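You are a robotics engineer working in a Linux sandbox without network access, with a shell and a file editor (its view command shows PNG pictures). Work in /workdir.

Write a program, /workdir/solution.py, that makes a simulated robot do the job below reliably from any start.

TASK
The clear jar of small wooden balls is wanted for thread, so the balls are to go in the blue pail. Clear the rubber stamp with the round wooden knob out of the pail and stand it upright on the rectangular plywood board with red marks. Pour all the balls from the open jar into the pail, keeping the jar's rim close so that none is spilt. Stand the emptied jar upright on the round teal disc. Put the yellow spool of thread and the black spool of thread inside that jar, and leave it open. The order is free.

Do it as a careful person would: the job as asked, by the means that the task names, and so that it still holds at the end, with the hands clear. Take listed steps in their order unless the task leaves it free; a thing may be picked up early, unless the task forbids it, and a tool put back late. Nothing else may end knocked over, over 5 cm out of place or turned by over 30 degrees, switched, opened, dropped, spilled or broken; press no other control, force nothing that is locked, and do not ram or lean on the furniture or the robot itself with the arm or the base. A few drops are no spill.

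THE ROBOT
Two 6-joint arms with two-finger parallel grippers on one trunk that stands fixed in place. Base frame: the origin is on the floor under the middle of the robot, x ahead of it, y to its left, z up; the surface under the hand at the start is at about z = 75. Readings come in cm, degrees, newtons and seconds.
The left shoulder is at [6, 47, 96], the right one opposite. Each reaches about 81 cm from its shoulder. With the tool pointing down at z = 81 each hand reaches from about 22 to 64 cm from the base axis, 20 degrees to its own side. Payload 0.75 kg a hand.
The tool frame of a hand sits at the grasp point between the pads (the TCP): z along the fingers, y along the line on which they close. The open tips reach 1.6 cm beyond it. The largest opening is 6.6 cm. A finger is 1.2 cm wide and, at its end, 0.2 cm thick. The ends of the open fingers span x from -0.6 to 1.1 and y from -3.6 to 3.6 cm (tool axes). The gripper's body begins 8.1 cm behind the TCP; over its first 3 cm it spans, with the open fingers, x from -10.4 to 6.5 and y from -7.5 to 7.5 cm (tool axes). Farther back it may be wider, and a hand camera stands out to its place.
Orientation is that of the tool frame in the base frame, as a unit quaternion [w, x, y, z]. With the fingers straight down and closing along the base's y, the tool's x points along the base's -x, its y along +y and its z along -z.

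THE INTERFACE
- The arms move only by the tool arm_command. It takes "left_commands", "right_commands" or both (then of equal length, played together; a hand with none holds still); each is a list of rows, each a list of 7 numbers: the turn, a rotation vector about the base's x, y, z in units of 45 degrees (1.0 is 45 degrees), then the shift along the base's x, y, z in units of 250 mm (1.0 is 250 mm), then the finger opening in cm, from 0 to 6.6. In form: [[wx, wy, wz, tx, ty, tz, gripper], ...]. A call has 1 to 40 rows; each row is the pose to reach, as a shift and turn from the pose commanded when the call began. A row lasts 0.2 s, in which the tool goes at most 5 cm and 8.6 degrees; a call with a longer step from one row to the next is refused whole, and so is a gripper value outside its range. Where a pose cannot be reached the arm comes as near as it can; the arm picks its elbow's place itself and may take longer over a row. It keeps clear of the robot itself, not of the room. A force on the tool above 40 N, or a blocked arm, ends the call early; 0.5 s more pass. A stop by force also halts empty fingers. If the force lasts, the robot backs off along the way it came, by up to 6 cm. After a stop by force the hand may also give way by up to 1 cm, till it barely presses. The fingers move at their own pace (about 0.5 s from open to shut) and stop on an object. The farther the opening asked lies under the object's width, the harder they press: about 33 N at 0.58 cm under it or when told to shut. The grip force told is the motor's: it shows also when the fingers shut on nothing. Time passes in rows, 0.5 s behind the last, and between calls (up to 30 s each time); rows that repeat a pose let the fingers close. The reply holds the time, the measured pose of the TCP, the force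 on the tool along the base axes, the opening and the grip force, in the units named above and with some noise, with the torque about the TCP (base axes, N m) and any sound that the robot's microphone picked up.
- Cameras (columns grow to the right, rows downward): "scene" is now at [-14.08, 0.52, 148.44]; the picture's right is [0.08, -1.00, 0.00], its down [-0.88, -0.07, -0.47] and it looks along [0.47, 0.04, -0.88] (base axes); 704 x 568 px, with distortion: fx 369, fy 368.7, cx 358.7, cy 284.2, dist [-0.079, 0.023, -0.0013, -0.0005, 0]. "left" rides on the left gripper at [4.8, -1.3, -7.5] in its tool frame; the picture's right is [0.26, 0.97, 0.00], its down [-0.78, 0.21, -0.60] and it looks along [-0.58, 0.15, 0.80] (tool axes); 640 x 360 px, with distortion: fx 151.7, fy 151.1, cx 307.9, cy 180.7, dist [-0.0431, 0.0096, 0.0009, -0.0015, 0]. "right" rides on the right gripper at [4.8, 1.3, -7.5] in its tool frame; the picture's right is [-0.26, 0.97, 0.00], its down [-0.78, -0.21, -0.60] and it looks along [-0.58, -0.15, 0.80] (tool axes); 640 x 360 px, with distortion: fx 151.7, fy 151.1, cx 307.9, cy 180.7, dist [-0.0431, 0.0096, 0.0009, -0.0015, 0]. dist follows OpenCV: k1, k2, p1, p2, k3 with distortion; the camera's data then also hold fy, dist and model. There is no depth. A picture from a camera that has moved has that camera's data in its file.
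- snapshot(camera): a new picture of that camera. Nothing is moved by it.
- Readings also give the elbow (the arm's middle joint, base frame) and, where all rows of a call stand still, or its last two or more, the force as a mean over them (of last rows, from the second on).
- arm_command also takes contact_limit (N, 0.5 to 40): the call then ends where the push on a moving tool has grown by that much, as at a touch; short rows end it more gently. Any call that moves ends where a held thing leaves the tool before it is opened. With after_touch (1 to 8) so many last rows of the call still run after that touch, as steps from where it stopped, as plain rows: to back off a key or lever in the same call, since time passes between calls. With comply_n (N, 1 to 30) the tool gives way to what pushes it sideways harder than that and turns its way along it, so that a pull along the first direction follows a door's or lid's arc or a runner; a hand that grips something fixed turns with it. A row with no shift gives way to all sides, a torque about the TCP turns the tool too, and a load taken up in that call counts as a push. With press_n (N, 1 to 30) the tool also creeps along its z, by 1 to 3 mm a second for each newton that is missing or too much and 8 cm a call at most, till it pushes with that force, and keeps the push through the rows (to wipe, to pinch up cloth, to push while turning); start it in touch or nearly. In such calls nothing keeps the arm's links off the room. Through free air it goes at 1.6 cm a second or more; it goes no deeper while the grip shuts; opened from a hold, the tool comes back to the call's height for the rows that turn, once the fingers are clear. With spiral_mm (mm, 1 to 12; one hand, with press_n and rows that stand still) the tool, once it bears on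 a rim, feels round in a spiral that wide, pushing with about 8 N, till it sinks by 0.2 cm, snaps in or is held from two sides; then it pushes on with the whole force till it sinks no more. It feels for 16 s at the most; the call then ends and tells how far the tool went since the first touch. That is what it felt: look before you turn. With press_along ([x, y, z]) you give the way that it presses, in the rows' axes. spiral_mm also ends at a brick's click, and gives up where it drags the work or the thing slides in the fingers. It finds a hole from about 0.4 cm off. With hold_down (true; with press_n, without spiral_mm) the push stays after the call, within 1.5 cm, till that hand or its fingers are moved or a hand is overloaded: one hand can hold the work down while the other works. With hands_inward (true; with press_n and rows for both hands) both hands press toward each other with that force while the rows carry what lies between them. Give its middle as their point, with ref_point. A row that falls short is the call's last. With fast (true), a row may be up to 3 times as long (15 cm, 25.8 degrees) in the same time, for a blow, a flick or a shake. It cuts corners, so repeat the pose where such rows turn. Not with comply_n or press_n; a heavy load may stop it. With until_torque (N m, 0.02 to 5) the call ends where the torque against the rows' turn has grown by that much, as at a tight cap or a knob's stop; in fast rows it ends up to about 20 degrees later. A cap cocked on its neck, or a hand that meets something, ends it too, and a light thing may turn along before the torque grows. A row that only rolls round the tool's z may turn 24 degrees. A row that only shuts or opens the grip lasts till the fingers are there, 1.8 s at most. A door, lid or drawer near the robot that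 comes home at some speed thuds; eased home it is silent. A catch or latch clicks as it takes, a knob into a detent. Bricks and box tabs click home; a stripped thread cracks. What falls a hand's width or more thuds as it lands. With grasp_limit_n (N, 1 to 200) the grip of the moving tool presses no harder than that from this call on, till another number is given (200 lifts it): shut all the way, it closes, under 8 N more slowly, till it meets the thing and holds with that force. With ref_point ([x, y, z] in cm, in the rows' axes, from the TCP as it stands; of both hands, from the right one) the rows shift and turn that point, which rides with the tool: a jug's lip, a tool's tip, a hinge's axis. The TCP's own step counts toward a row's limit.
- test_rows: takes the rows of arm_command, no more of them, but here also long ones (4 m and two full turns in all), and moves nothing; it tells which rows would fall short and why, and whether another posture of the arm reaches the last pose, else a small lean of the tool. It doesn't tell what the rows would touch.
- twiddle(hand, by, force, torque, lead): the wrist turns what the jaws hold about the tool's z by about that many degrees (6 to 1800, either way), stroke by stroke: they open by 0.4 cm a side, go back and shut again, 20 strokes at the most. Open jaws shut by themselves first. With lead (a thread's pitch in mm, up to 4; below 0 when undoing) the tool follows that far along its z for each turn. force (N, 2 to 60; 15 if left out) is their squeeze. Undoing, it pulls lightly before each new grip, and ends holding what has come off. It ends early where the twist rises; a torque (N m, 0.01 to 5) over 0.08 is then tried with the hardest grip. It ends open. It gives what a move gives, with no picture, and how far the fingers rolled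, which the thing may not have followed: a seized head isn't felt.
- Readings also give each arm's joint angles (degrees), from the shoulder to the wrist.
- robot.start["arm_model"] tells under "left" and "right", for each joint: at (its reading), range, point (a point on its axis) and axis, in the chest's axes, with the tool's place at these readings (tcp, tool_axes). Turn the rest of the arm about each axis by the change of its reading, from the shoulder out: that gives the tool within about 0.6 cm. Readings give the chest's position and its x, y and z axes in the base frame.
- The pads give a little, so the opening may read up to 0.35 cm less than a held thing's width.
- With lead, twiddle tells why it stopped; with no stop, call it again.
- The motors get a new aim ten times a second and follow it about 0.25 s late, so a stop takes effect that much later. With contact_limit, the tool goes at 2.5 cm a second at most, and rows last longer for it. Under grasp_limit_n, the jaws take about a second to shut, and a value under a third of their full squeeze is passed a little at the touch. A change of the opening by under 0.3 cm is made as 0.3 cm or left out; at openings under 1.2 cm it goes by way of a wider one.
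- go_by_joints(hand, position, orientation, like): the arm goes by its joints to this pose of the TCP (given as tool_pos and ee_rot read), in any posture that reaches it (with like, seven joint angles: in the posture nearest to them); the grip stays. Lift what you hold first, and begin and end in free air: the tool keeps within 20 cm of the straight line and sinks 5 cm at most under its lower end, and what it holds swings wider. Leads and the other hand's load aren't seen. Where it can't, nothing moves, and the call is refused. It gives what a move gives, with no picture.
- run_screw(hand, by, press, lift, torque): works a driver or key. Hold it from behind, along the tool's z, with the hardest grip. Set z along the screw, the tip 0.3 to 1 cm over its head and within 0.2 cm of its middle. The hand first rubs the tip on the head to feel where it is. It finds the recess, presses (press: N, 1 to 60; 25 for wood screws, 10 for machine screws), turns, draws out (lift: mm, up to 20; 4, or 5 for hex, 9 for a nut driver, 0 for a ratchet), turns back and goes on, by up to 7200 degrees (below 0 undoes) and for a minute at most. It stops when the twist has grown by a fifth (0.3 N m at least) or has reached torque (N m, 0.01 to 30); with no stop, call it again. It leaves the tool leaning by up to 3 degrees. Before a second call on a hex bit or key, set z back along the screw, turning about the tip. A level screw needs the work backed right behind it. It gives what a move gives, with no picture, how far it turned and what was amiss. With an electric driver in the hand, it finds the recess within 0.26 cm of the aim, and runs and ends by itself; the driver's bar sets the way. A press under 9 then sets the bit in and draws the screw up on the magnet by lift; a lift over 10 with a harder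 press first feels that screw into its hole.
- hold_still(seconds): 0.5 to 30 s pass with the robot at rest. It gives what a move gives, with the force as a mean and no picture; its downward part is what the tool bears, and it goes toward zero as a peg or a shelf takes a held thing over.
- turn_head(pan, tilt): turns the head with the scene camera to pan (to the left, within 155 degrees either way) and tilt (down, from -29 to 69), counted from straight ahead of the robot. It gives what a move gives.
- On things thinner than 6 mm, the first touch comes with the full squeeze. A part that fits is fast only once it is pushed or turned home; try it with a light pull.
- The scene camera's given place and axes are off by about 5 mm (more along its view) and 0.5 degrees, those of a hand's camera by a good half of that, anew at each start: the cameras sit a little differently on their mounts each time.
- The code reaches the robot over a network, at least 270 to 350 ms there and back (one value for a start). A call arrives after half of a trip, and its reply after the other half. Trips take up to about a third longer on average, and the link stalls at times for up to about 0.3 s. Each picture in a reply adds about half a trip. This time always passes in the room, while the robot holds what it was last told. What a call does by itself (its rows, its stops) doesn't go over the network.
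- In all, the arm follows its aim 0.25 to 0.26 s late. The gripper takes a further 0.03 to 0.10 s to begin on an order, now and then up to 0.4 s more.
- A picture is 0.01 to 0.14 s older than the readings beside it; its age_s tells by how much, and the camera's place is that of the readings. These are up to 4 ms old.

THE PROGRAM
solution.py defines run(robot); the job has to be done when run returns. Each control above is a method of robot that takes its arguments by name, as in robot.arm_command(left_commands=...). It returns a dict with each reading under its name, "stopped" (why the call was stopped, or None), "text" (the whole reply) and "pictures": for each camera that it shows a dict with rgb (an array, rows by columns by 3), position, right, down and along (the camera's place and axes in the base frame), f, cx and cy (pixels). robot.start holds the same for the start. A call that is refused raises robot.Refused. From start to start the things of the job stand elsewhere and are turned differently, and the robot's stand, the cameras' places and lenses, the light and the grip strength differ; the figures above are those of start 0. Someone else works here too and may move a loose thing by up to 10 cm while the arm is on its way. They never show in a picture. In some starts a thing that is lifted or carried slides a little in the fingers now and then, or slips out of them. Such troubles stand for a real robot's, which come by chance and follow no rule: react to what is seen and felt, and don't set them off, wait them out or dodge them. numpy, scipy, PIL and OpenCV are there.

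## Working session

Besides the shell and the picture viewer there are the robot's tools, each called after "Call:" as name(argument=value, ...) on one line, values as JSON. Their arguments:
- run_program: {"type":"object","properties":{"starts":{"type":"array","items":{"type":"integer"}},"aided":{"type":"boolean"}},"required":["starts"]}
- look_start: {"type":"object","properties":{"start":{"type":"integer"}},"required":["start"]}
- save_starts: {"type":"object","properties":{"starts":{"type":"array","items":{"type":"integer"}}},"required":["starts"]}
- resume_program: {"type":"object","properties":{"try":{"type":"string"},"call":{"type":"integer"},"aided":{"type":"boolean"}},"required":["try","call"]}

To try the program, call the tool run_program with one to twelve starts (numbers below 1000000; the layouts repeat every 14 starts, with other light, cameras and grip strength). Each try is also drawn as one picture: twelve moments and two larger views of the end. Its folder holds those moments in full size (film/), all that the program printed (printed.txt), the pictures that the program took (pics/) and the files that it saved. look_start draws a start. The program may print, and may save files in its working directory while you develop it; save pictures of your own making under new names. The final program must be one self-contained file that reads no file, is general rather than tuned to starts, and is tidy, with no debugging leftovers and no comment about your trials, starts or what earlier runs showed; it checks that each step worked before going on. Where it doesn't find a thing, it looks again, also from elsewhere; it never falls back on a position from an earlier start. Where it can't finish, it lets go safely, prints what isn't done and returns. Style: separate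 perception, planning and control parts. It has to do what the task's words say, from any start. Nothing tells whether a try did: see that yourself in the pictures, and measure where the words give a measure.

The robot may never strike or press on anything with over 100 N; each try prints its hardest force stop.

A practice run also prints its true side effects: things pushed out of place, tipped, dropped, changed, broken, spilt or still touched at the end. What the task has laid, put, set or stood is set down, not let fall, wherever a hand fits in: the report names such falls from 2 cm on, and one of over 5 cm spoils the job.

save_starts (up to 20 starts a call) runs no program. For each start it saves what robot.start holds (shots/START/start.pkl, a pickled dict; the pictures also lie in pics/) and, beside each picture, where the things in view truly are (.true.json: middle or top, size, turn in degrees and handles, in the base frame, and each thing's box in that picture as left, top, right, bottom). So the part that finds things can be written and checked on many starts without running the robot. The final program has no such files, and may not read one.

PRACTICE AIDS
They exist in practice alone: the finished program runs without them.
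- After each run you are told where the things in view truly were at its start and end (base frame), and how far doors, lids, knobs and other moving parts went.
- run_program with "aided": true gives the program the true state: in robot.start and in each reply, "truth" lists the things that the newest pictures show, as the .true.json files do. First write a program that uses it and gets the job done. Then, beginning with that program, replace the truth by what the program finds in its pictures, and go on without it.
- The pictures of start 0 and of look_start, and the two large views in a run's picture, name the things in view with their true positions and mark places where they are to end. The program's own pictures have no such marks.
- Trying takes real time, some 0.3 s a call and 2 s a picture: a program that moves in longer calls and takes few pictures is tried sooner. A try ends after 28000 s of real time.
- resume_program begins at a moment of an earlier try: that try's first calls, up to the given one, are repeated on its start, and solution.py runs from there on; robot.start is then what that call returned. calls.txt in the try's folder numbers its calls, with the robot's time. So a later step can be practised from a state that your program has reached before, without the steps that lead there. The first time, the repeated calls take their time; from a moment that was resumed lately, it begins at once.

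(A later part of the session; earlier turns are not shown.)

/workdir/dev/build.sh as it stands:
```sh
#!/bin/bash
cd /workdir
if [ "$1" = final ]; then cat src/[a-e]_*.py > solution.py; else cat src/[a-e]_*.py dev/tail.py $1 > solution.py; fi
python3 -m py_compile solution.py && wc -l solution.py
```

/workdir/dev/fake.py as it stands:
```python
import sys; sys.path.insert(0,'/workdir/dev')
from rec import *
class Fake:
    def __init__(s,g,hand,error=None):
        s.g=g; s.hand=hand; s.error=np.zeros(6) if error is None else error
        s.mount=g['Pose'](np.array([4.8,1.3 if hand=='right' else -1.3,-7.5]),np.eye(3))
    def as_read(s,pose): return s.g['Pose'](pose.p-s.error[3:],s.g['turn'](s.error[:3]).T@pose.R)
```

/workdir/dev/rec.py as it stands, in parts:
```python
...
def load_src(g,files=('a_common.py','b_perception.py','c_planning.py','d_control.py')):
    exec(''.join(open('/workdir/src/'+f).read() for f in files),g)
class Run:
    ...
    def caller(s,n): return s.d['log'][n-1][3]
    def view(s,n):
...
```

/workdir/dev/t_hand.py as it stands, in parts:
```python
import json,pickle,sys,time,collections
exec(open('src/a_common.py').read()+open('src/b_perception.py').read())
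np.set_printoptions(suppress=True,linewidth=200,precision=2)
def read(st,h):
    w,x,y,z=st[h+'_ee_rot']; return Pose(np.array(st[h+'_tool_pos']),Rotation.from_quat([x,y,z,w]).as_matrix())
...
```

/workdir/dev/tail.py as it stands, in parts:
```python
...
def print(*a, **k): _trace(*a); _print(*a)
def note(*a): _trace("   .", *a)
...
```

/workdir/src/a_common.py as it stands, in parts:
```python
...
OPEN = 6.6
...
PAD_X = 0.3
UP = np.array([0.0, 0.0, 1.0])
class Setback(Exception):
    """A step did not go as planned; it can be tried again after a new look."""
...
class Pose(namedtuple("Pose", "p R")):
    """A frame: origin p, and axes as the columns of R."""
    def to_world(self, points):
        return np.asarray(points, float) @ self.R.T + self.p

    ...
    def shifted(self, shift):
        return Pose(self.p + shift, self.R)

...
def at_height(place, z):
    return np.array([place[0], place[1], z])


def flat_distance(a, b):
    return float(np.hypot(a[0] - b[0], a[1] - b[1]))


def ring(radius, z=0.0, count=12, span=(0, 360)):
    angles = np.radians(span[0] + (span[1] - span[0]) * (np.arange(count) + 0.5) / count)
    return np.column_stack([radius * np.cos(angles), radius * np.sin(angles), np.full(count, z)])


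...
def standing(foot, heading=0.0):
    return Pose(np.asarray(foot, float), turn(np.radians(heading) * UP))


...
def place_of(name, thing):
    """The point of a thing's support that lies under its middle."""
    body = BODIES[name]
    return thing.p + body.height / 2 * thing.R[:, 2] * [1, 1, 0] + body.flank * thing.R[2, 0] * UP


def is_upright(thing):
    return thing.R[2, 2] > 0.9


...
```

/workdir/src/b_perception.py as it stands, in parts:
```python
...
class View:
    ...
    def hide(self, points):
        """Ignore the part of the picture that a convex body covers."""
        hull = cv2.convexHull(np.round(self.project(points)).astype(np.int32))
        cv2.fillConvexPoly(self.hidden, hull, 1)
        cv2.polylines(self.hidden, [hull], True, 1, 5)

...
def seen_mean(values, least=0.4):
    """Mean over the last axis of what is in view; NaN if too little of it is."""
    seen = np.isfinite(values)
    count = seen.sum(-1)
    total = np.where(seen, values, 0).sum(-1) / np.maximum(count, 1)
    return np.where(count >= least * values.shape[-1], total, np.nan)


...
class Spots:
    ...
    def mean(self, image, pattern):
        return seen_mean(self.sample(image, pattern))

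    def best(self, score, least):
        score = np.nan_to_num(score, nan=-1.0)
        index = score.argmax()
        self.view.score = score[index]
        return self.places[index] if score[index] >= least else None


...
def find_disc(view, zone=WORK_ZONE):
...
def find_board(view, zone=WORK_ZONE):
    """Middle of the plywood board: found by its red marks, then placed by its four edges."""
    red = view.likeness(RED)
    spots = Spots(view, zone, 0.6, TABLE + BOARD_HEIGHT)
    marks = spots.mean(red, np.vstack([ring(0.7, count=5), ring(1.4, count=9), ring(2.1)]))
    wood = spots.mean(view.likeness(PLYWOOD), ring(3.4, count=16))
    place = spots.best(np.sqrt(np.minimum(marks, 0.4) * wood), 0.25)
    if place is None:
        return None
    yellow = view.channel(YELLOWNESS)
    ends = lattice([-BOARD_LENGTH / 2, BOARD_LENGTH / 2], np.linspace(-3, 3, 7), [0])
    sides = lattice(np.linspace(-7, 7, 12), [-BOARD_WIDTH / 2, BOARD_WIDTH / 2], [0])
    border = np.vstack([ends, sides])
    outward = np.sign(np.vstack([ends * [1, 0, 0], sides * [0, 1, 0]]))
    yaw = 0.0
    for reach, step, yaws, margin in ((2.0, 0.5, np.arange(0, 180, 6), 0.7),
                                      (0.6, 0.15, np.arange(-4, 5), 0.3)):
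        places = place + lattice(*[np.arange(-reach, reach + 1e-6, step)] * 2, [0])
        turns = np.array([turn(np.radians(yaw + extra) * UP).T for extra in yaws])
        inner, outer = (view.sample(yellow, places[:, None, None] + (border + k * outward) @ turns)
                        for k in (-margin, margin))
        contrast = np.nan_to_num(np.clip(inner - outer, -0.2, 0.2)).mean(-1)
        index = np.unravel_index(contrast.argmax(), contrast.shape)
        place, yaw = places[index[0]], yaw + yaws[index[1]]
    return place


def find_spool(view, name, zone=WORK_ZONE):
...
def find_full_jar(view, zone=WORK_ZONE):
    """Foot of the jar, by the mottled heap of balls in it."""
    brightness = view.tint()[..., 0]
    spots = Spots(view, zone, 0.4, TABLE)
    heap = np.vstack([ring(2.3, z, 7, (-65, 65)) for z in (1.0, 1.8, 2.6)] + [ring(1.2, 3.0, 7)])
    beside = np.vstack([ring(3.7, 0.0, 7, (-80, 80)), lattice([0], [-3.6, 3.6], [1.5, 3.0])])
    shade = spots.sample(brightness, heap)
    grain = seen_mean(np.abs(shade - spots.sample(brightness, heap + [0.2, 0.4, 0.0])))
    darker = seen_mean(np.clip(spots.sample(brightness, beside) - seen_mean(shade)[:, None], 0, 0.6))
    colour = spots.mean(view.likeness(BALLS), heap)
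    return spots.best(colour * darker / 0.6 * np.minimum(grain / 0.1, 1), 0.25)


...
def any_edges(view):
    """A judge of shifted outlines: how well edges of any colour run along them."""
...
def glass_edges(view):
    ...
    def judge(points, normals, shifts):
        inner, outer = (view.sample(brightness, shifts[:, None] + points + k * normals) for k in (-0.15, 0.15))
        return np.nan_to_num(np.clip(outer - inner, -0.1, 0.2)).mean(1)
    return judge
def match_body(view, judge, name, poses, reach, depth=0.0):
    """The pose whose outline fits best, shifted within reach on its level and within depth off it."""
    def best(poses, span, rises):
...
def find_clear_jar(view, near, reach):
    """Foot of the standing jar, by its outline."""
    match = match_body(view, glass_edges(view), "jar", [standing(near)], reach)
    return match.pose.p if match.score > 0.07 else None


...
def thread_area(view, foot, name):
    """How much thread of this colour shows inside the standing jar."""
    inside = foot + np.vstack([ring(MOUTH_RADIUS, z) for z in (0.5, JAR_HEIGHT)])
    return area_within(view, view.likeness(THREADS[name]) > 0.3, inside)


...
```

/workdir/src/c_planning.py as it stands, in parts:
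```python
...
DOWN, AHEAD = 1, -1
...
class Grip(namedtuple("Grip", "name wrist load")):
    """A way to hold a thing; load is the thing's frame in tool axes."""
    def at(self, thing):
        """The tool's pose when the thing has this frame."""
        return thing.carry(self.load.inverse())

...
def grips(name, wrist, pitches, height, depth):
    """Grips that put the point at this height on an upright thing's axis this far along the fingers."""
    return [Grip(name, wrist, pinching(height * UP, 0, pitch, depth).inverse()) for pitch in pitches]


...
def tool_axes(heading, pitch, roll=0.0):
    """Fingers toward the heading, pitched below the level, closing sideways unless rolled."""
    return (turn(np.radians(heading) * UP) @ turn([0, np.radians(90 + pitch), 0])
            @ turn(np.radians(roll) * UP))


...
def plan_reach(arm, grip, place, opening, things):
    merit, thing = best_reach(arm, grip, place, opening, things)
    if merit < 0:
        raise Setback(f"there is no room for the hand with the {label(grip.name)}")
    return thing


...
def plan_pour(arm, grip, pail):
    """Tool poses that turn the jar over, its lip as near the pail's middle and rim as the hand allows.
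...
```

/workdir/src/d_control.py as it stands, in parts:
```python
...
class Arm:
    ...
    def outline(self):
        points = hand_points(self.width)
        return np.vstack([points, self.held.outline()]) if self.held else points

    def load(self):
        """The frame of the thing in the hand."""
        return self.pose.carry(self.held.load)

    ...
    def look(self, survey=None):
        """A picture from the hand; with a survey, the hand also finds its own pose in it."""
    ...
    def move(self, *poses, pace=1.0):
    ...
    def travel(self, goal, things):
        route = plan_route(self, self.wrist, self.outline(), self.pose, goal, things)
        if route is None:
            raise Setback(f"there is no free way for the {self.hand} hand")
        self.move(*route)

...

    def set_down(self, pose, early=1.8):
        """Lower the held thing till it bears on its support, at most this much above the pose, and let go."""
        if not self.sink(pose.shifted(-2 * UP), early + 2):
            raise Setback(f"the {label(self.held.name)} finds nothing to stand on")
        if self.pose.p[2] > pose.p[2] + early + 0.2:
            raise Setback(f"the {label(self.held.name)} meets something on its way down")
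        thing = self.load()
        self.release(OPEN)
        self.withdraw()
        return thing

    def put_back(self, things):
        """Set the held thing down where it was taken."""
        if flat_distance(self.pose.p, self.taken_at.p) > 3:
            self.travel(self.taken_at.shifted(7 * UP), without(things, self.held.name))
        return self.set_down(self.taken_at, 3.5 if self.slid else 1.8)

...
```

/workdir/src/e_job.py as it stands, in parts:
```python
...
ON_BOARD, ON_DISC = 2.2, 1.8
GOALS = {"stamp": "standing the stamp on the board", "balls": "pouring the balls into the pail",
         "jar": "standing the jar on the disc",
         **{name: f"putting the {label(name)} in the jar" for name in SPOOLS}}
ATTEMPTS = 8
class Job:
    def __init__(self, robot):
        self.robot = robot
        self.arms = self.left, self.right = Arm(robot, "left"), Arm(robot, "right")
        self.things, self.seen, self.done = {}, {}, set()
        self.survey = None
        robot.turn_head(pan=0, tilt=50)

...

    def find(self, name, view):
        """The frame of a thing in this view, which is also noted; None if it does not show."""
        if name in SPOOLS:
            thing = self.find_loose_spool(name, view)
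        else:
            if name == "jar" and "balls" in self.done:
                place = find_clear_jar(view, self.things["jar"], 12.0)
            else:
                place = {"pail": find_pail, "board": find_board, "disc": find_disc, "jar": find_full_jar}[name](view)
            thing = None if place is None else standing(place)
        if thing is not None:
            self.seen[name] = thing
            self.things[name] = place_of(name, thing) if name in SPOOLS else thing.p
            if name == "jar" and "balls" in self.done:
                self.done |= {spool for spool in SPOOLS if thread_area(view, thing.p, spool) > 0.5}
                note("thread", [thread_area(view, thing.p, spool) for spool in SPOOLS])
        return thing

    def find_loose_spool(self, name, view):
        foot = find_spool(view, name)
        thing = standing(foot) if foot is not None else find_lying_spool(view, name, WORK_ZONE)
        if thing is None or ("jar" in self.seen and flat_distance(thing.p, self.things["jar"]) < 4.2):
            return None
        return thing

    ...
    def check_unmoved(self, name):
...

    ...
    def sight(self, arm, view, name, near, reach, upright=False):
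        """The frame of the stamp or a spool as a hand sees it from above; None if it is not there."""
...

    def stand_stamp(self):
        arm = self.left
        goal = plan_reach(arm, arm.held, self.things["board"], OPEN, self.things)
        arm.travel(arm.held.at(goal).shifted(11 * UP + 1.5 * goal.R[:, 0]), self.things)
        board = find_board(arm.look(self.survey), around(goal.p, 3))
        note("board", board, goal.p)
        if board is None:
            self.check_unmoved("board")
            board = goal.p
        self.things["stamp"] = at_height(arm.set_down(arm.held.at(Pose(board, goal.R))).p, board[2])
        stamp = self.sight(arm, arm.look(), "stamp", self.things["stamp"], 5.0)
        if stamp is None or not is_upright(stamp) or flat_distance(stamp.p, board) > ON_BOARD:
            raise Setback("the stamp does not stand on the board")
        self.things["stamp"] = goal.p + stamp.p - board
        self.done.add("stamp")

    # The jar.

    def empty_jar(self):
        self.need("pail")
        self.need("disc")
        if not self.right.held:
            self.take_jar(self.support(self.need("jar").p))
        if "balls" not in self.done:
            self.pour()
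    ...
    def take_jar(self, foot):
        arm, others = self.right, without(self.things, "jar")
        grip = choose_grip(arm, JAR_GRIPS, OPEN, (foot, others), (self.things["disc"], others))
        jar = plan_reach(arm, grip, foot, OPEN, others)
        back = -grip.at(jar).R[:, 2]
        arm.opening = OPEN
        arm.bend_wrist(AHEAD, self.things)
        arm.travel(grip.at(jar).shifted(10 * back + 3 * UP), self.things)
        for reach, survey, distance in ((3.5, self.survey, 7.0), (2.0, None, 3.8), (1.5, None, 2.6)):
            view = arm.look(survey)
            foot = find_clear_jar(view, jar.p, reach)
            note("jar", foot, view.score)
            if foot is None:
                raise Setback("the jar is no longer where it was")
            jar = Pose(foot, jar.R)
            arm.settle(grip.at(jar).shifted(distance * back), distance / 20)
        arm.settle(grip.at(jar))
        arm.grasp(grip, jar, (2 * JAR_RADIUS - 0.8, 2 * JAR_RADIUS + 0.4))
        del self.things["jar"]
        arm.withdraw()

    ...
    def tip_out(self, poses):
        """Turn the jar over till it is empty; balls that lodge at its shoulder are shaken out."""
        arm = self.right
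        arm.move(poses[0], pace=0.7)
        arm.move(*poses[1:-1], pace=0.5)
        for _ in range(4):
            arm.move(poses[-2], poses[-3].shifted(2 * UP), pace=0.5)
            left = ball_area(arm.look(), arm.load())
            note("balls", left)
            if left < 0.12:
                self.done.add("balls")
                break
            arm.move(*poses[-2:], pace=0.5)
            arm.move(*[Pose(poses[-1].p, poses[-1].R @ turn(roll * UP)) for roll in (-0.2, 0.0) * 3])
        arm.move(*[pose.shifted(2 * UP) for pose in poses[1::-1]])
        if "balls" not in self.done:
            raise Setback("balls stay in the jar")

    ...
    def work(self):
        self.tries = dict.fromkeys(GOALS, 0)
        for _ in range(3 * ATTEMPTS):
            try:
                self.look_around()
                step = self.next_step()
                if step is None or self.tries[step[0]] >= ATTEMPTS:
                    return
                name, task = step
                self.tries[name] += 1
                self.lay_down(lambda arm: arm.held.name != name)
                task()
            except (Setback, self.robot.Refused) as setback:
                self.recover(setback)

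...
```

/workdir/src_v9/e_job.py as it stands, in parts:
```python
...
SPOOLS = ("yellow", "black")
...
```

```bash
cd /workdir && python3 - <<'E'
s=open('src/b_perception.py').read()
s=s.replace("((2.0, 0.5, np.arange(0, 180, 6), 0.7),","((5.0, 0.5, np.arange(0, 180, 6), 0.7),")
s=s.replace("""        place, yaw = places[index[0]], yaw + yaws[index[1]]
    return place
""","""        place, yaw = places[index[0]], yaw + yaws[index[1]]
    view.edge = contrast.max()
    return place
""")
open('src/b_perception.py','w').write(s)
E
cat >> dev/rec.py <<'E'
def plain_view(g,png):
    import cv2
    pic=json.load(open(png[:-4]+'.json')); pic['rgb']=cv2.imread(png)[...,::-1].copy()
    v=g['View'](pic); v.table=g['table_colour'](v); return v
E
cat > /tmp/tb.py <<'E'
import sys,glob,time; sys.path.insert(0,'/workdir/dev')
from fake import *
load_src(globals())
np.set_printoptions(suppress=True,precision=1,linewidth=200)
for d in sorted(glob.glob('/workdir/runs/0[01][0189]*')):
    fs=[f for f in sorted(glob.glob(d+'/pics/*_scene.png')) if '/000' not in f]
    if len(fs)<2: continue
    out=[];p0=None
    for f in [fs[0],fs[1],fs[-1]]:
        v=plain_view(globals(),f); t=time.time(); p=find_board(v)
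        if p0 is None: p0=p
        out.append('%.2f '%v.score+('None' if p is None else 'e%.2f %s'%(v.edge,(p-p0)[:2])))
    print(d[-11:],*out,sep=' | ')
print(time.time()-t)
E
python3 /tmp/tb.py
```

```text
/008_start1 | 0.62 e0.17 [0. 0.] | 0.33 e0.15 [0.1 0.1] | 0.32 e0.15 [0.1 0.1]
/008_start3 | 0.57 e0.14 [0. 0.] | 0.30 e0.12 [0.1 0.1] | 0.30 e0.12 [0.  0.1]
/008_start4 | 0.60 e0.17 [0. 0.] | 0.37 e0.15 [ 0.  -0.1] | 0.38 e0.15 [ 0. -0.]
/008_start5 | 0.60 e0.15 [0. 0.] | 0.44 e0.13 [0.  0.1] | 0.43 e0.13 [0.1 0. ]
/009_start0 | 0.60 e0.14 [0. 0.] | 0.37 e0.12 [-0.  -0.1] | 0.36 e0.13 [ 0.  -0.1]
/009_start3 | 0.57 e0.14 [0. 0.] | 0.32 e0.12 [0.1 0.1] | 0.31 e0.12 [0.1 0.1]
/009_start5 | 0.59 e0.15 [0. 0.] | 0.36 e0.13 [ 0.  -0.1] | 0.36 e0.13 [-0.   0.1]
/009_start6 | 0.60 e0.17 [0. 0.] | 0.30 e0.14 [ 0.  -0.1] | 0.30 e0.13 [0. 0.]
/009_start7 | 0.59 e0.17 [0. 0.] | 0.29 e0.15 [0.1 0. ] | 0.31 e0.14 [0.1 0. ]
/009_start8 | 0.60 e0.16 [0. 0.] | 0.61 e0.16 [0. 0.] | 0.61 e0.16 [0. 0.]
010_start10 | 0.61 e0.16 [0. 0.] | 0.61 e0.16 [-0.1  0. ] | 0.39 e0.14 [0.1 0.1]
010_start11 | 0.59 e0.17 [0. 0.] | 0.60 e0.17 [0. 0.] | 0.34 e0.14 [0.1 0. ]
010_start12 | 0.61 e0.15 [0. 0.] | 0.45 e0.13 [0. 0.] | 0.44 e0.12 [0. 0.]
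010_start13 | 0.55 e0.14 [0. 0.] | 0.55 e0.14 [0. 0.] | 0.35 e0.12 [ 0.1 -0.1]
010_start14 | 0.60 e0.14 [0. 0.] | 0.59 e0.14 [0. 0.] | 0.59 e0.14 [0. 0.]
010_start15 | 0.61 e0.17 [0. 0.] | 0.33 e0.16 [0.1 0.1] | 0.32 e0.15 [0.1 0.1]
010_start16 | 0.59 e0.14 [0. 0.] | 0.29 e0.12 [ 0.3 -0.1] | 0.30 e0.12 [ 0.3 -0.1]
010_start17 | 0.60 e0.13 [0. 0.] | 0.60 e0.13 [0. 0.] | 0.30 e0.03 [27.6 33.6]
010_start18 | 0.60 e0.15 [0. 0.] | 0.30 e0.13 [0.2 0.1] | 0.30 e0.13 [ 0.1 -0. ]
010_start19 | 0.61 e0.13 [0. 0.] | 0.61 e0.12 [-0.1  0. ] | 0.34 e0.10 [ 0. -0.]
010_start20 | 0.62 e0.17 [0. 0.] | 0.31 e0.14 [0.  0.1] | 0.32 e0.14 [-0.   0.1]
010_start21 | 0.58 e0.16 [0. 0.] | 0.28 e0.14 [0. 0.] | 0.29 e0.14 [0.1 0. ]
/011_start0 | 0.60 e0.14 [0. 0.] | 0.37 e0.12 [-0.1 -0.1] | 0.37 e0.12 [ 0.1 -0.1]
011_start11 | 0.59 e0.17 [0. 0.] | 0.34 e0.15 [0. 0.] | 0.34 e0.15 [0. 0.]
011_start12 | 0.61 e0.15 [0. 0.] | 0.51 e0.12 [0. 0.] | 0.51 e0.12 [0. 0.]
011_start14 | 0.59 e0.14 [0. 0.] | 0.38 e0.12 [ 0.  -0.1] | 0.38 e0.14 [0. 0.]
011_start18 | 0.59 e0.15 [0. 0.] | 0.30 e0.14 [ 0.  -0.1] | 0.30 e0.14 [ 0. -0.]
011_start19 | 0.61 e0.13 [0. 0.] | 0.39 e0.10 [0.  0.1] | 0.40 e0.11 [0.  0.1]
/011_start4 | 0.60 e0.17 [0. 0.] | 0.33 e0.15 [-0. -0.] | 0.32 e0.15 [-0. -0.]
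/011_start8 | 0.61 e0.15 [0. 0.] | 0.32 e0.13 [0.  0.1] | 0.33 e0.14 [-1.3  0.6]
0.18972539901733398
```

```bash
cd /workdir && python3 - <<'E'
s=open('src/b_perception.py').read()
s=s.replace('''    """Middle of the plywood board: found by its red marks, then placed by its four edges."""''','''    """Middle of the plywood board, found by its red marks."""''')
s=s.replace('''    place = spots.best(np.sqrt(np.minimum(marks, 0.4) * wood), 0.25)
    if place is None:
        return None
    yellow =''','''    place = spots.best(np.sqrt(np.minimum(marks, 0.4) * wood), 0.42)
    return None if place is None else fit_board(view, place)


def fit_board(view, place):
    """Middle of the board that lies near this place, by its four edges."""
    yellow =''')
s=s.replace('''    view.edge = contrast.max()
    return place
''','''    view.score = contrast.max()
    return place if contrast.max() > 0.05 else None
''')
open('src/b_perception.py','w').write(s)
E
cat > /tmp/tb2.py <<'E'
import sys,glob,time; sys.path.insert(0,'/workdir/dev')
from fake import *
load_src(globals())
np.set_printoptions(suppress=True,precision=1,linewidth=200)
for d in sorted(glob.glob('/workdir/runs/0[01][089]*')):
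    try: r=Run(d,globals())
    except Exception: continue
    b=find_board(r.view(r.find('head_view|look_around')[0])); out=[]
    for n in [n for n in r.files if n in r.views and r.views[n]['hand']=='left' and 'stand_' in r.caller(n)][:2]:
        v=r.view(n); p=fit_board(v,b); out.append('e%.2f %s'%(v.score,None if p is None else (p-b)[:2]))
        for sh in ((0,9,0),(9,0,0)):
            p=fit_board(v,b+sh); out.append('(%.2f %s)'%(v.score,None if p is None else (p-b)[:2]))
    print(d[-11:],*out,sep=' | ')
E
python3 /tmp/tb2.py
```

```text
/008_start1 | e0.14 [0.2 0. ] | (0.08 [4.4 3.4]) | (0.10 [ 5.9 -0.6]) | e0.14 [0.5 0. ] | (0.07 [4.5 3.4]) | (0.07 [4.5 3.3])
/008_start3 | e0.17 [0.3 0.1] | (0.10 [1.  3.4]) | (0.08 [5.  2.6]) | e0.12 [0.5 0.4] | (0.06 [-2.4  4.1]) | (0.06 [5.4 3.4])
/008_start4 | e0.10 [ 0.  -0.1] | (0.05 [3.1 3.9]) | (0.06 [6.1 1. ]) | e0.14 [ 0.4 -0. ] | (0.07 [4.8 4. ]) | (0.07 [4.8 4. ])
/008_start5 | e0.14 [0.5 0.4] | (0.07 [-3.6  3.7]) | (0.05 None) | e0.15 [0.1 0.2] | (0.07 [4.  4.2]) | (0.07 [4.  4.2])
/009_start0 | e0.13 [0.2 0.1] | (0.08 [-1.9  3.6]) | (0.08 [ 3.4 -3.9]) | e0.13 [0.4 0.2] | (0.08 [-2.9  4.9]) | (0.07 [5.4 0.2])
/009_start3 | e0.17 [0.3 0.1] | (0.10 [0.9 3.4]) | (0.08 [5.  2.8]) | e0.13 [0.4 0.1] | (0.07 [-2.6  4.4]) | (0.07 [5.3 3.4])
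/009_start5 | e0.18 [0.  0.2] | (0.10 [0.1 4.4]) | (0.08 [4.2 4. ]) | e0.15 [0.  0.1] | (0.07 [4.1 4.2]) | (0.07 [4.1 4.2])
/009_start6 | e0.11 [3.5 0.5] | (0.04 None) | (0.11 [3.5 0.5]) | e0.14 [-0.1  0. ] | (0.06 [3.5 4.5]) | (0.10 [6.7 0.8])
/009_start7 | e0.16 [0.3 0.3] | (0.09 [2.  3.4]) | (0.07 [5.9 1.4]) | e0.12 [0.1 0.5] | (0.05 [3.5 5. ]) | (0.05 [3.5 5. ])
/009_start8
010_start10 | e0.12 [-1.  0.] | (0.06 [-0.6  4.3]) | (0.09 [3.4 1. ]) | e0.15 [0.1 0.5] | (0.07 [-4.1  3.7]) | (0.07 [5.9 2.4])
010_start11 | e0.16 [0.4 0.1] | (0.07 [4.5 3.7]) | (0.07 [4.5 3.7]) | e0.15 [0.4 0.3] | (0.07 [4.5 4. ]) | (0.08 [ 3.9 -4. ])
010_start12 | e0.13 [-0.5  0.9] | (0.07 [-4.   3.4]) | (0.10 [ 5.5 -4. ]) | e0.16 [0.1 0.1] | (0.06 [-0.5  5.5]) | (0.08 [ 5.  -3.7])
010_start13 | e0.15 [0.3 0.1] | (0.07 [2.4 3.4]) | (0.07 [5.9 1.1]) | e0.11 [0.3 0.1] | (0.05 None) | (0.07 [ 5.3 -0.1])
010_start14
010_start15 | e0.14 [0.1 0.3] | (0.08 [4.  3.4]) | (0.07 [ 5.1 -1. ]) | e0.13 [0.3 0.3] | (0.05 None) | (0.07 [4.4 3.4])
010_start16 | e0.12 [0.1 0.3] | (0.06 [-2.5  3.9]) | (0.05 [ 6.1 -0.5]) | e0.12 [ 0.5 -0.1] | (0.06 [1.  5.9]) | (0.05 None)
010_start17 | e0.17 [0.1 0.1] | (0.09 [1.4 3.9]) | (0.08 [5.  2.5]) | e0.13 [ 0.2 -0.1] | (0.06 [-2.6  4.4]) | (0.07 [5.4 3.1])
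010_start18 | e0.14 [0.1 0.1] | (0.07 [3. 4.]) | (0.07 [5.9 1. ]) | e0.14 [ 0.2 -0. ] | (0.05 [1.7 5.3]) | (0.06 [ 5.5 -0.1])
010_start19 | e0.14 [0.  0.2] | (0.08 [-0.   7.3]) | (0.07 [ 4.6 -3. ]) | e0.14 [0. 0.] | (0.07 [3.8 4. ]) | (0.07 [4.  3.6])
010_start20 | e0.12 [0.  0.4] | (0.05 None) | (0.11 [3.9 0.7]) | e0.15 [-0.5  0.1] | (0.06 [3.5 4.6]) | (0.10 [7. 1.])
010_start21 | e0.15 [0.1 0.1] | (0.07 [2.2 3.4]) | (0.07 [5.9 1.2]) | e0.13 [0.5 0.6] | (0.05 None) | (0.05 None)
```

```bash
cd /workdir && cat > /tmp/tb3.py <<'E'
import sys,glob,time; sys.path.insert(0,'/workdir/dev')
from fake import *
load_src(globals())
np.set_printoptions(suppress=True,precision=1,linewidth=200)
A=[];B=[]
for d in sorted(glob.glob('/workdir/runs/0[01][0189]*')):
    fs=[f for f in sorted(glob.glob(d+'/pics/*_scene.png')) if '/000' not in f]
    if len(fs)<2 or d.endswith(('009_start8','010_start14')): continue
    v0=plain_view(globals(),fs[0]); b=find_board(v0); v=plain_view(globals(),fs[-1])
    P=[standing(b,h) for h in range(0,180,12)]
    A.append(match_body(v,any_edges(v),'stamp',P,1.5).score); B.append(match_body(v0,any_edges(v0),'stamp',P,1.5).score)
print(np.sort(A).round(2)*100,np.sort(B).round(2)*100,sep='\n')
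E
python3 /tmp/tb3.py
```

```text
[28. 30. 31. 32. 32. 33. 37. 38. 38. 38. 39. 39. 39. 40. 40. 41. 41. 41. 41. 42. 42. 43. 43. 44. 44. 44. 45. 47.]
[ 9. 10. 10. 10. 11. 12. 12. 13. 13. 14. 15. 18. 18. 20. 24. 25. 27. 27. 28. 30. 32. 35. 36. 37. 38. 38. 39. 39.]
```

```bash
cd /workdir && python3 - <<'E'
s=open('src/e_job.py').read()
a=s.index("    def find(self, name, view):"); b=s.index("    def find_loose_spool")
s=s[:a]+'''    def find(self, name, view):
        """The frame of a thing in this view, which is also noted; None if it does not show."""
        if name in SPOOLS:
            thing = self.find_loose_spool(name, view)
        else:
            place = self.find_place(name, view)
            thing = None if place is None else standing(place)
        if thing is not None:
            self.seen[name] = thing
            self.things[name] = place_of(name, thing) if name in SPOOLS else thing.p
            if name == "jar" and "balls" in self.done:
                self.done |= {spool for spool in SPOOLS if thread_area(view, thing.p, spool) > 0.5}
                note("thread", [thread_area(view, thing.p, spool) for spool in SPOOLS])
        return thing

    def find_place(self, name, view):
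        if name == "jar":
            return find_clear_jar(view, self.things["jar"], 12.0) if self.poured else find_full_jar(view)
        place = {"pail": find_pail, "board": find_board, "disc": find_disc}[name](view)
        if place is None and name == "board" and name in self.things:
            return fit_board(view, self.things[name])
        return place

'''+s[b:]
s=s.replace("        self.survey = None\n        robot.turn_head","        self.survey, self.poured = None, False\n        self.tries = dict.fromkeys(GOALS, 0)\n        robot.turn_head")
s=s.replace("        self.tries = dict.fromkeys(GOALS, 0)\n        for _ in range(3 * ATTEMPTS)","        for _ in range(3 * ATTEMPTS)")
s=s.replace('''        arm.move(poses[0], pace=0.7)
''','''        self.poured = True
        arm.move(poses[0], pace=0.7)
''')
a=s.index("    def stand_stamp(self):"); b=s.index("    # The jar.")
s=s[:a]+'''    def stand_stamp(self):
        arm = self.left
        goal = plan_reach(arm, arm.held, self.things["board"], OPEN, self.things)
        arm.travel(arm.held.at(goal).shifted(11 * UP), self.things)
        arm.look(self.survey)
        self.check_unmoved("board")
        self.things["stamp"] = at_height(arm.set_down(arm.held.at(goal)).p, goal.p[2])
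        view = arm.look()
        stamp = self.sight(arm, view, "stamp", self.things["stamp"], 5.0)
        board = fit_board(view, goal.p)
        note("board", board, goal.p)
        if stamp is None or board is None or not is_upright(stamp) or flat_distance(stamp.p, board) > ON_BOARD:
            raise Setback("the stamp does not stand on the board")
        self.things["stamp"] = goal.p + stamp.p - board
        self.done.add("stamp")

'''+s[b:]
open('src/e_job.py','w').write(s)
s=open('src/d_control.py').read()
s=s.replace("def set_down(self, pose, early=1.8):","def set_down(self, pose, early=2.4):").replace("return self.set_down(self.taken_at, 3.5 if self.slid else 1.8)","return self.set_down(self.taken_at, 4.0)")
s=s.replace("self.taken_at.shifted(7 * UP)","self.taken_at.shifted(8 * UP)")
open('src/d_control.py','w').write(s)
E
grep "things" runs/011_start14/trace.txt | cut -c1-120; grep -n "things" -A6 runs/011_start14/trace.txt | sed -n 22,60p | cut -c1-160 | grep -v things
```

```text
   . things {'pail': [34.4, 3.9], 'board': [38.9, 26.5], 'disc': [41.0, -13.8], 'jar': [45.2, -36.4], 'yellow': [30.4, -
   . things {'pail': [34.4, 3.9], 'board': [38.9, 26.4], 'disc': [41.0, -13.8], 'jar': [45.2, -36.4], 'yellow': [30.4, -
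   . things {'pail': [34.4, 3.9], 'board': [38.9, 26.5], 'disc': [41.0, -13.8], 'yellow': [30.4, -12.9], 'black': [38.2,
   . things {'pail': [34.4, 3.9], 'board': [38.9, 26.4], 'disc': [41.0, -13.8], 'yellow': [30.4, -12.9], 'black': [38.2,
   . things {'pail': [32.8, 5.4], 'board': [38.9, 26.4], 'disc': [41.0, -13.8], 'yellow': [30.4, -12.9], 'black': [38.2,
   . things {'pail': [32.8, 5.5], 'board': [38.8, 26.4], 'disc': [41.0, -13.8], 'yellow': [30.4, -12.9], 'black': [38.2,
   . things {'pail': [32.8, 5.5], 'board': [38.9, 26.4], 'disc': [41.0, -13.8], 'yellow': [30.4, -12.9], 'black': [38.2,
   . things {'pail': [32.8, 5.4], 'board': [38.8, 26.4], 'disc': [41.0, -13.8], 'yellow': [30.4, -12.9], 'black': [38.2,
   . things {'pail': [32.8, 5.4], 'board': [38.9, 26.4], 'disc': [41.0, -13.8], 'yellow': [30.4, -12.9], 'black': [38.2,
   . things {'pail': [32.7, 5.4], 'board': [38.9, 26.5], 'disc': [41.0, -13.8], 'yellow': [30.4, -12.9], 'black': [38.2,
104-#82 t170 empty_jar/pour/tip_out r 7 rows d[ 1.26 -0.54  0.57] g0.0 -> [33.03  5.04 97.25] F[ 4. 19. -3.] w5.25
105-#83 t175 empty_jar/pour/tip_out r 21 rows d[-1.64 -4.12  6.23] g0.0 -> [ 31.62   0.99 103.74] F[ 6. 16. -5.] w5.25
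--
141-#115 t237 empty_jar/take_jar/travel r 16 rows d[  0.82  34.23 -14.61] g6.6 -> [ 43.95 -13.96  87.7 ] F[3. 4. 5.] w6.56
142-#116 empty_jar/take_jar/look snapshot right
143-   . located [ 0.32 -0.35  1.32] [0.79 1.48 0.22] matches 23 
144-   . jar [53.47 -7.4  75.  ] 0.07437129
145-#117 t240 empty_jar/take_jar/settle r 4 rows d[ 3.48  3.34 -4.54] g6.6 -> [ 47.26 -11.05  82.42] F[-10.  -9.   7.] w6.56
146-#118 t241 empty_jar/take_jar/settle r 1 rows d[0.21 0.45 0.57] g6.6 -> [ 47.56 -10.73  82.74] F[ -8. -10.   3.] w6.56
--
158-Setback: there is no room for the hand with the jar.
159-#126 work/look_around/head_view snapshot scene
161-#127 t259 empty_jar/take_jar/travel r 18 rows d[  5.07  29.35 -15.96] g6.6 -> [ 48.57 -19.26  88.2 ] F[4. 2. 5.] w6.56
162-#128 empty_jar/take_jar/look snapshot right
163-   . located [-0.73  0.48  2.  ] [ 0.88  1.54 -0.18] matches 15 
164-   . jar None 0.06457694
165-Setback: the jar is no longer where it was.
166-#129 t262 work/recover/withdraw r 4 rows d[-1.82 -4.85  3.02] g6.6 -> [ 46.65 -23.78  89.71] F[13.  4. -7.] w6.56
--
170-Setback: there is no room for the hand with the jar.
171-#132 work/look_around/head_view snapshot scene
173-Setback: there is no room for the hand with the jar.
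174-#133 work/look_around/head_view snapshot scene
176-#134 t275 empty_jar/take_jar/travel r 17 rows d[  0.28  35.2  -15.3 ] g6.6 -> [ 42.98 -13.41  88.64] F[2. 3. 5.] w6.56
177-#135 empty_jar/take_jar/look snapshot right
178-   . located [ 0.24 -0.7   1.01] [0.84 1.62 0.21] matches 28 
179-   . jar None 0.06699884
180-Setback: the jar is no longer where it was.
181-#136 t280 look_around/park/travel r 16 rows d[  0.17 -35.22  13.3 ] g6.6 -> [ 43.48 -48.39 101.76] F[4. 2. 7.] w6.56
--
184-Not done: pouring the balls into the pail; standing the jar on the disc; putting the yellow spool in the jar; putting the black spool in the jar.
```

```bash
cd /workdir && sed -n 136,160p runs/011_start14/trace.txt | cut -c1-200
```

```text
#111 t226 put_back/set_down/withdraw r 4 rows d[-4.75 -2.17  2.95] g6.6 -> [ 40.82 -39.74  80.71] F[  8.   3. -13.] w6.56
#112 t228 work/recover/withdraw r 4 rows d[-4.66 -2.14  3.11] g6.6 -> [ 36.27 -42.02  84.1 ] F[  7.  -0. -17.] w6.56
#113 t231 look_around/park/travel r 13 rows d[ 6.97 -5.96 17.73] g6.6 -> [ 43.15 -48.14 102.15] F[-3. -2.  7.] w6.56
#114 work/look_around/head_view snapshot scene
   . things {'pail': [34.4, 3.9], 'board': [38.9, 26.4], 'disc': [41.0, -13.8], 'yellow': [30.4, -12.9], 'black': [38.2, -29.4], 'stamp': [39.0, 26.4], 'jar': [52.4, -10.4]} unseen {'stamp'} ['stamp']
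#115 t237 empty_jar/take_jar/travel r 16 rows d[  0.82  34.23 -14.61] g6.6 -> [ 43.95 -13.96  87.7 ] F[3. 4. 5.] w6.56
#116 empty_jar/take_jar/look snapshot right
   . located [ 0.32 -0.35  1.32] [0.79 1.48 0.22] matches 23 
   . jar [53.47 -7.4  75.  ] 0.07437129
#117 t240 empty_jar/take_jar/settle r 4 rows d[ 3.48  3.34 -4.54] g6.6 -> [ 47.26 -11.05  82.42] F[-10.  -9.   7.] w6.56
#118 t241 empty_jar/take_jar/settle r 1 rows d[0.21 0.45 0.57] g6.6 -> [ 47.56 -10.73  82.74] F[ -8. -10.   3.] w6.56
#119 empty_jar/take_jar/look snapshot right
   . jar [54.22 -5.65 75.  ] 0.08292151
#120 t243 empty_jar/take_jar/settle r 3 rows d[ 3.24  2.73 -1.34] g6.6 -> [50.64 -7.66 81.86] F[-11. -12.   6.] w6.56
#121 t244 empty_jar/take_jar/settle r 1 rows d[ 0.21 -0.32 -0.47] g6.6 -> [50.86 -7.91 81.34] F[-8. -9.  7.] w6.56
#122 empty_jar/take_jar/look snapshot right
   . jar None 0.06793674
Setback: the jar is no longer where it was.
#123 t247 work/recover/withdraw r 4 rows d[-4.93 -1.65  2.99] g6.6 -> [46.33 -9.5  82.55] F[ 11.  11. -10.] w6.56
#124 t251 look_around/park/travel r 19 rows d[ -3.12 -38.98  19.23] g6.6 -> [ 43.59 -48.35 103.45] F[12.  1. -2.] w6.56
#125 work/look_around/head_view snapshot scene
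   . things {'pail': [32.8, 5.4], 'board': [38.9, 26.4], 'disc': [41.0, -13.8], 'yellow': [30.4, -12.9], 'black': [38.2, -29.4], 'stamp': [39.0, 26.4], 'jar': [35.2, 24.8]} unseen {'stamp'} ['stamp']
Setback: there is no room for the hand with the jar.
#126 work/look_around/head_view snapshot scene
   . things {'pail': [32.8, 5.5], 'board': [38.8, 26.4], 'disc': [41.0, -13.8], 'yellow': [30.4, -12.9], 'black': [38.2, -29.4], 'stamp': [39.0, 26.4], 'jar': [52.4, -10.0]} unseen {'stamp'} ['stamp']
```

```bash
cd /workdir && cat > /tmp/tj.py <<'E'
import sys,glob,time,collections; sys.path.insert(0,'/workdir/dev')
from fake import *
load_src(globals())
np.set_printoptions(suppress=True,precision=1,linewidth=200)
S=collections.defaultdict(list)
for d in sorted(glob.glob('/workdir/runs/0[01][09]*')):
    try: r=Run(d,globals())
    except Exception: continue
    H=[n for n in r.files if n not in r.views]; v0=r.view(H[0]); disc0=find_disc(v0); jar0=find_full_jar(v0)
    p=find_clear_jar(v0,jar0,12); S['head full'].append(v0.score); S['head full err'].append(flat_distance(p,jar0)/10 if p is not None else 9)
    P=r.find('put_in_jar|look_at_jar')
    for n in r.find('take_jar'):
        if r.views[n]['width']>6: v=r.view(n); find_clear_jar(v,jar0,3.5); S['take'].append(v.score)
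    if not P: continue
    v=r.view(H[-1]); 
    near=at_height(r.view(P[1]).tool.p,75.5)
    t=time.time(); p=find_clear_jar(v,near,12); S['head'].append(v.score); S['t'].append(time.time()-t); S['head err'].append(flat_distance(p,near)/10 if p is not None else 9)
    find_clear_jar(v0,near,4); S['head neg'].append(v0.score)
    find_clear_jar(v,jar0+[3,-8,0],10); S['head neg2'].append(v.score)
    find_full_jar(v); S['full neg'].append(v.score)
    for n in P:
        if n in r.views and r.views[n]['width']<2.8 and r.views[n]['held']:
            v=r.view(n); v.hide(v.tool.to_world(np.vstack([ring(1.4,z) for z in (0.7,5.0)])+[PAD_X,0,0])); q=find_clear_jar(v,near,3); S['put'].append(v.score)
for k in S: print(k,np.sort(S[k])*100)
E
python3 /tmp/tj.py
```

```text
head full [14.5 14.7 15.1 15.3 15.4 15.7 15.8 15.9 15.9 16.1 16.2 16.8 16.9 17.4 17.6 17.8 18.  19.1]
head full err [ 3.5  3.5  4.3  4.3  4.7  5.3  5.4  6.3  7.1  7.6  7.9  8.   9.2 10.9 11.2 11.5 12.1 14.9]
take [13.2 13.7 13.8 14.  14.1 14.3 14.6 14.6 14.8 14.8 14.9 15.1 15.1 15.2 15.3 15.5 15.5 15.6 15.7 15.8 15.8 15.9 15.9 16.  16.2 16.2 16.3 16.4 16.8 16.8 16.9 16.9 17.  17.1 17.1 17.2 17.2 17.2 17.3
 17.6 18.1 18.4]
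head [11.2 11.8 12.8 12.8 13.1 13.3 13.5 14.3 14.4 14.5 15.3 15.6]
t [ 9.8 10.  10.6 10.7 10.7 10.7 11.5 11.6 11.9 12.1 12.5 13. ]
head err [ 1.6  1.8  1.9  2.5  2.5  3.7  5.   5.   5.3  7.1 12.8 15.2]
head neg [1.6 1.8 2.2 2.3 2.4 2.5 2.7 2.8 3.1 3.1 3.2 4.5]
head neg2 [4.4 4.5 4.8 4.9 5.  5.3 5.5 5.5 5.7 5.9 6.1 7. ]
full neg [25.4 27.8 28.6 29.4 29.4 29.9 30.3 30.5 31.5 32.2 36.1 38.5]
put [ 7.7  8.5  9.   9.2  9.2  9.3  9.4  9.5  9.5  9.6  9.7  9.8  9.9  9.9  9.9 10.  10.1 10.3 10.4 10.5 10.5 10.6 10.8 11.  11.6 11.8 11.9 11.9 12.  12.3 12.3 12.3 12.3 12.4 12.6 13.  13.2 13.3 13.4
 13.5 13.5 13.5 13.5 13.5 13.6 13.6 13.7 13.8 14.1 14.2 14.3 14.3 14.4 14.5 14.5 14.6 15.1 15.1 15.3 15.4 15.4 15.5 15.7 15.8 16.3 16.5 16.5 16.7 17.  17.2 17.3 17.5]
```

```bash
cd /workdir && python3 - <<'E'
s=open('src/b_perception.py').read()
s=s.replace("return np.nan_to_num(np.clip(outer - inner, -0.1, 0.2)).mean(1)","return seen_mean(np.clip(outer - inner, -0.1, 0.2), 0.5)")
s=s.replace("np.minimum(grain / 0.1, 1), 0.25)","np.minimum(grain / 0.1, 1), 0.47)")
open('src/b_perception.py','w').write(s)
E
cat > /tmp/tj2.py <<'E'
import sys,glob,time,collections; sys.path.insert(0,'/workdir/dev')
from fake import *
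load_src(globals())
np.set_printoptions(suppress=True,precision=1,linewidth=200)
for d in sorted(glob.glob('/workdir/runs/0[01][09]*')):
    try: r=Run(d,globals())
    except Exception: continue
    P=r.find('put_in_jar|look_at_jar'); out=[]
    if not P: continue
    near=at_height(r.view(P[1]).tool.p,75.5)
    for n in P:
        if n in r.views and r.views[n]['width']<2.8 and r.views[n]['held']:
            v=r.view(n); nm,wr,pitch,foot=v.held; load=Pose(foot,tool_axes(0,pitch).T)
            v.hide(v.tool.to_world(Grip(nm,wr,load).outline())); q=find_clear_jar(v,near,3); a=v.score
            neg=[]
            for sh in ((7,0,0),(0,-7,0),(-7,0,0)): find_clear_jar(v,near+sh,2); neg.append(v.score)
            out.append('z%.0f %.0f/%.0f'%(v.tool.p[2],a*100,max(neg)*100))
    print(d[-11:],*out,sep=' | ')
E
python3 /tmp/tj2.py
```

```text
/009_start3 | z95 16/6 | z91 20/3 | z85 19/4 | z95 15/6 | z91 19/4 | z85 17/3
/009_start5 | z96 17/6 | z91 19/4 | z85 17/3 | z95 16/6 | z91 17/5 | z86 16/3
/009_start6 | z95 16/7 | z91 18/4 | z85 17/4 | z94 15/6 | z91 17/4 | z85 16/4
/009_start7 | z94 17/5 | z91 18/3 | z85 17/5 | z95 14/5 | z91 19/3 | z86 18/4
010_start10 | z96 17/7 | z91 18/4 | z85 18/5 | z95 14/7 | z91 16/4 | z85 16/4
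010_start12 | z95 17/5 | z91 19/4 | z85 16/4 | z95 15/6 | z91 19/4 | z85 19/5
010_start13 | z95 16/6 | z90 18/3 | z85 16/4 | z94 14/5 | z90 17/4 | z85 14/3
010_start15 | z96 17/6 | z90 19/5 | z85 19/6 | z95 15/4 | z91 19/4 | z85 20/4
010_start16 | z94 14/5 | z91 18/12 | z85 17/14 | z95 14/6 | z90 16/11 | z85 15/11
010_start17 | z95 15/6 | z91 18/3 | z85 18/4 | z95 14/5 | z90 18/3 | z85 17/4
010_start20 | z95 17/5 | z91 19/4 | z85 19/4 | z95 15/6 | z91 18/4 | z85 18/4
010_start21 | z95 17/6 | z91 18/4 | z85 18/5 | z95 15/4 | z91 19/3 | z85 18/4
```

```bash
cd /workdir && sed -i 's/return match.pose.p if match.score > 0.07 else None/return match.pose.p if match.score > 0.095 else None/' src/b_perception.py && sed -i 's/((3.5, self.survey, 7.0), (2.0, None, 3.8), (1.5, None, 2.6))/((3.0, self.survey, 7.0), (1.2, None, 3.8), (0.8, None, 2.6))/' src/e_job.py && dev/build.sh && cat > /tmp/tp.py <<'E'
import sys,time; sys.path.insert(0,'/workdir/dev')
from fake import *
load_src(globals()); np.set_printoptions(suppress=True,precision=1,linewidth=200)
arm=Fake(globals(),'right')
for g in grips("jar", AHEAD, (30, 35, 40), 4.7, -0.5):
    a,b=plan_pour(arm,g,np.array([41.3,5.4,75])); print(np.array([p.p[2] for p in a+b]))
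E
python3 /tmp/tp.py
```

```text
1663 solution.py
[101.1 100.7  99.6  98.6  97.4  97.1  97.5  97.7  98.7]
[101.1 100.6  99.7  98.6  97.2  97.4  97.4  97.7  99.2]
[101.1 100.6  99.7  98.6  97.1  97.3  97.8  98.7  99.8]
```

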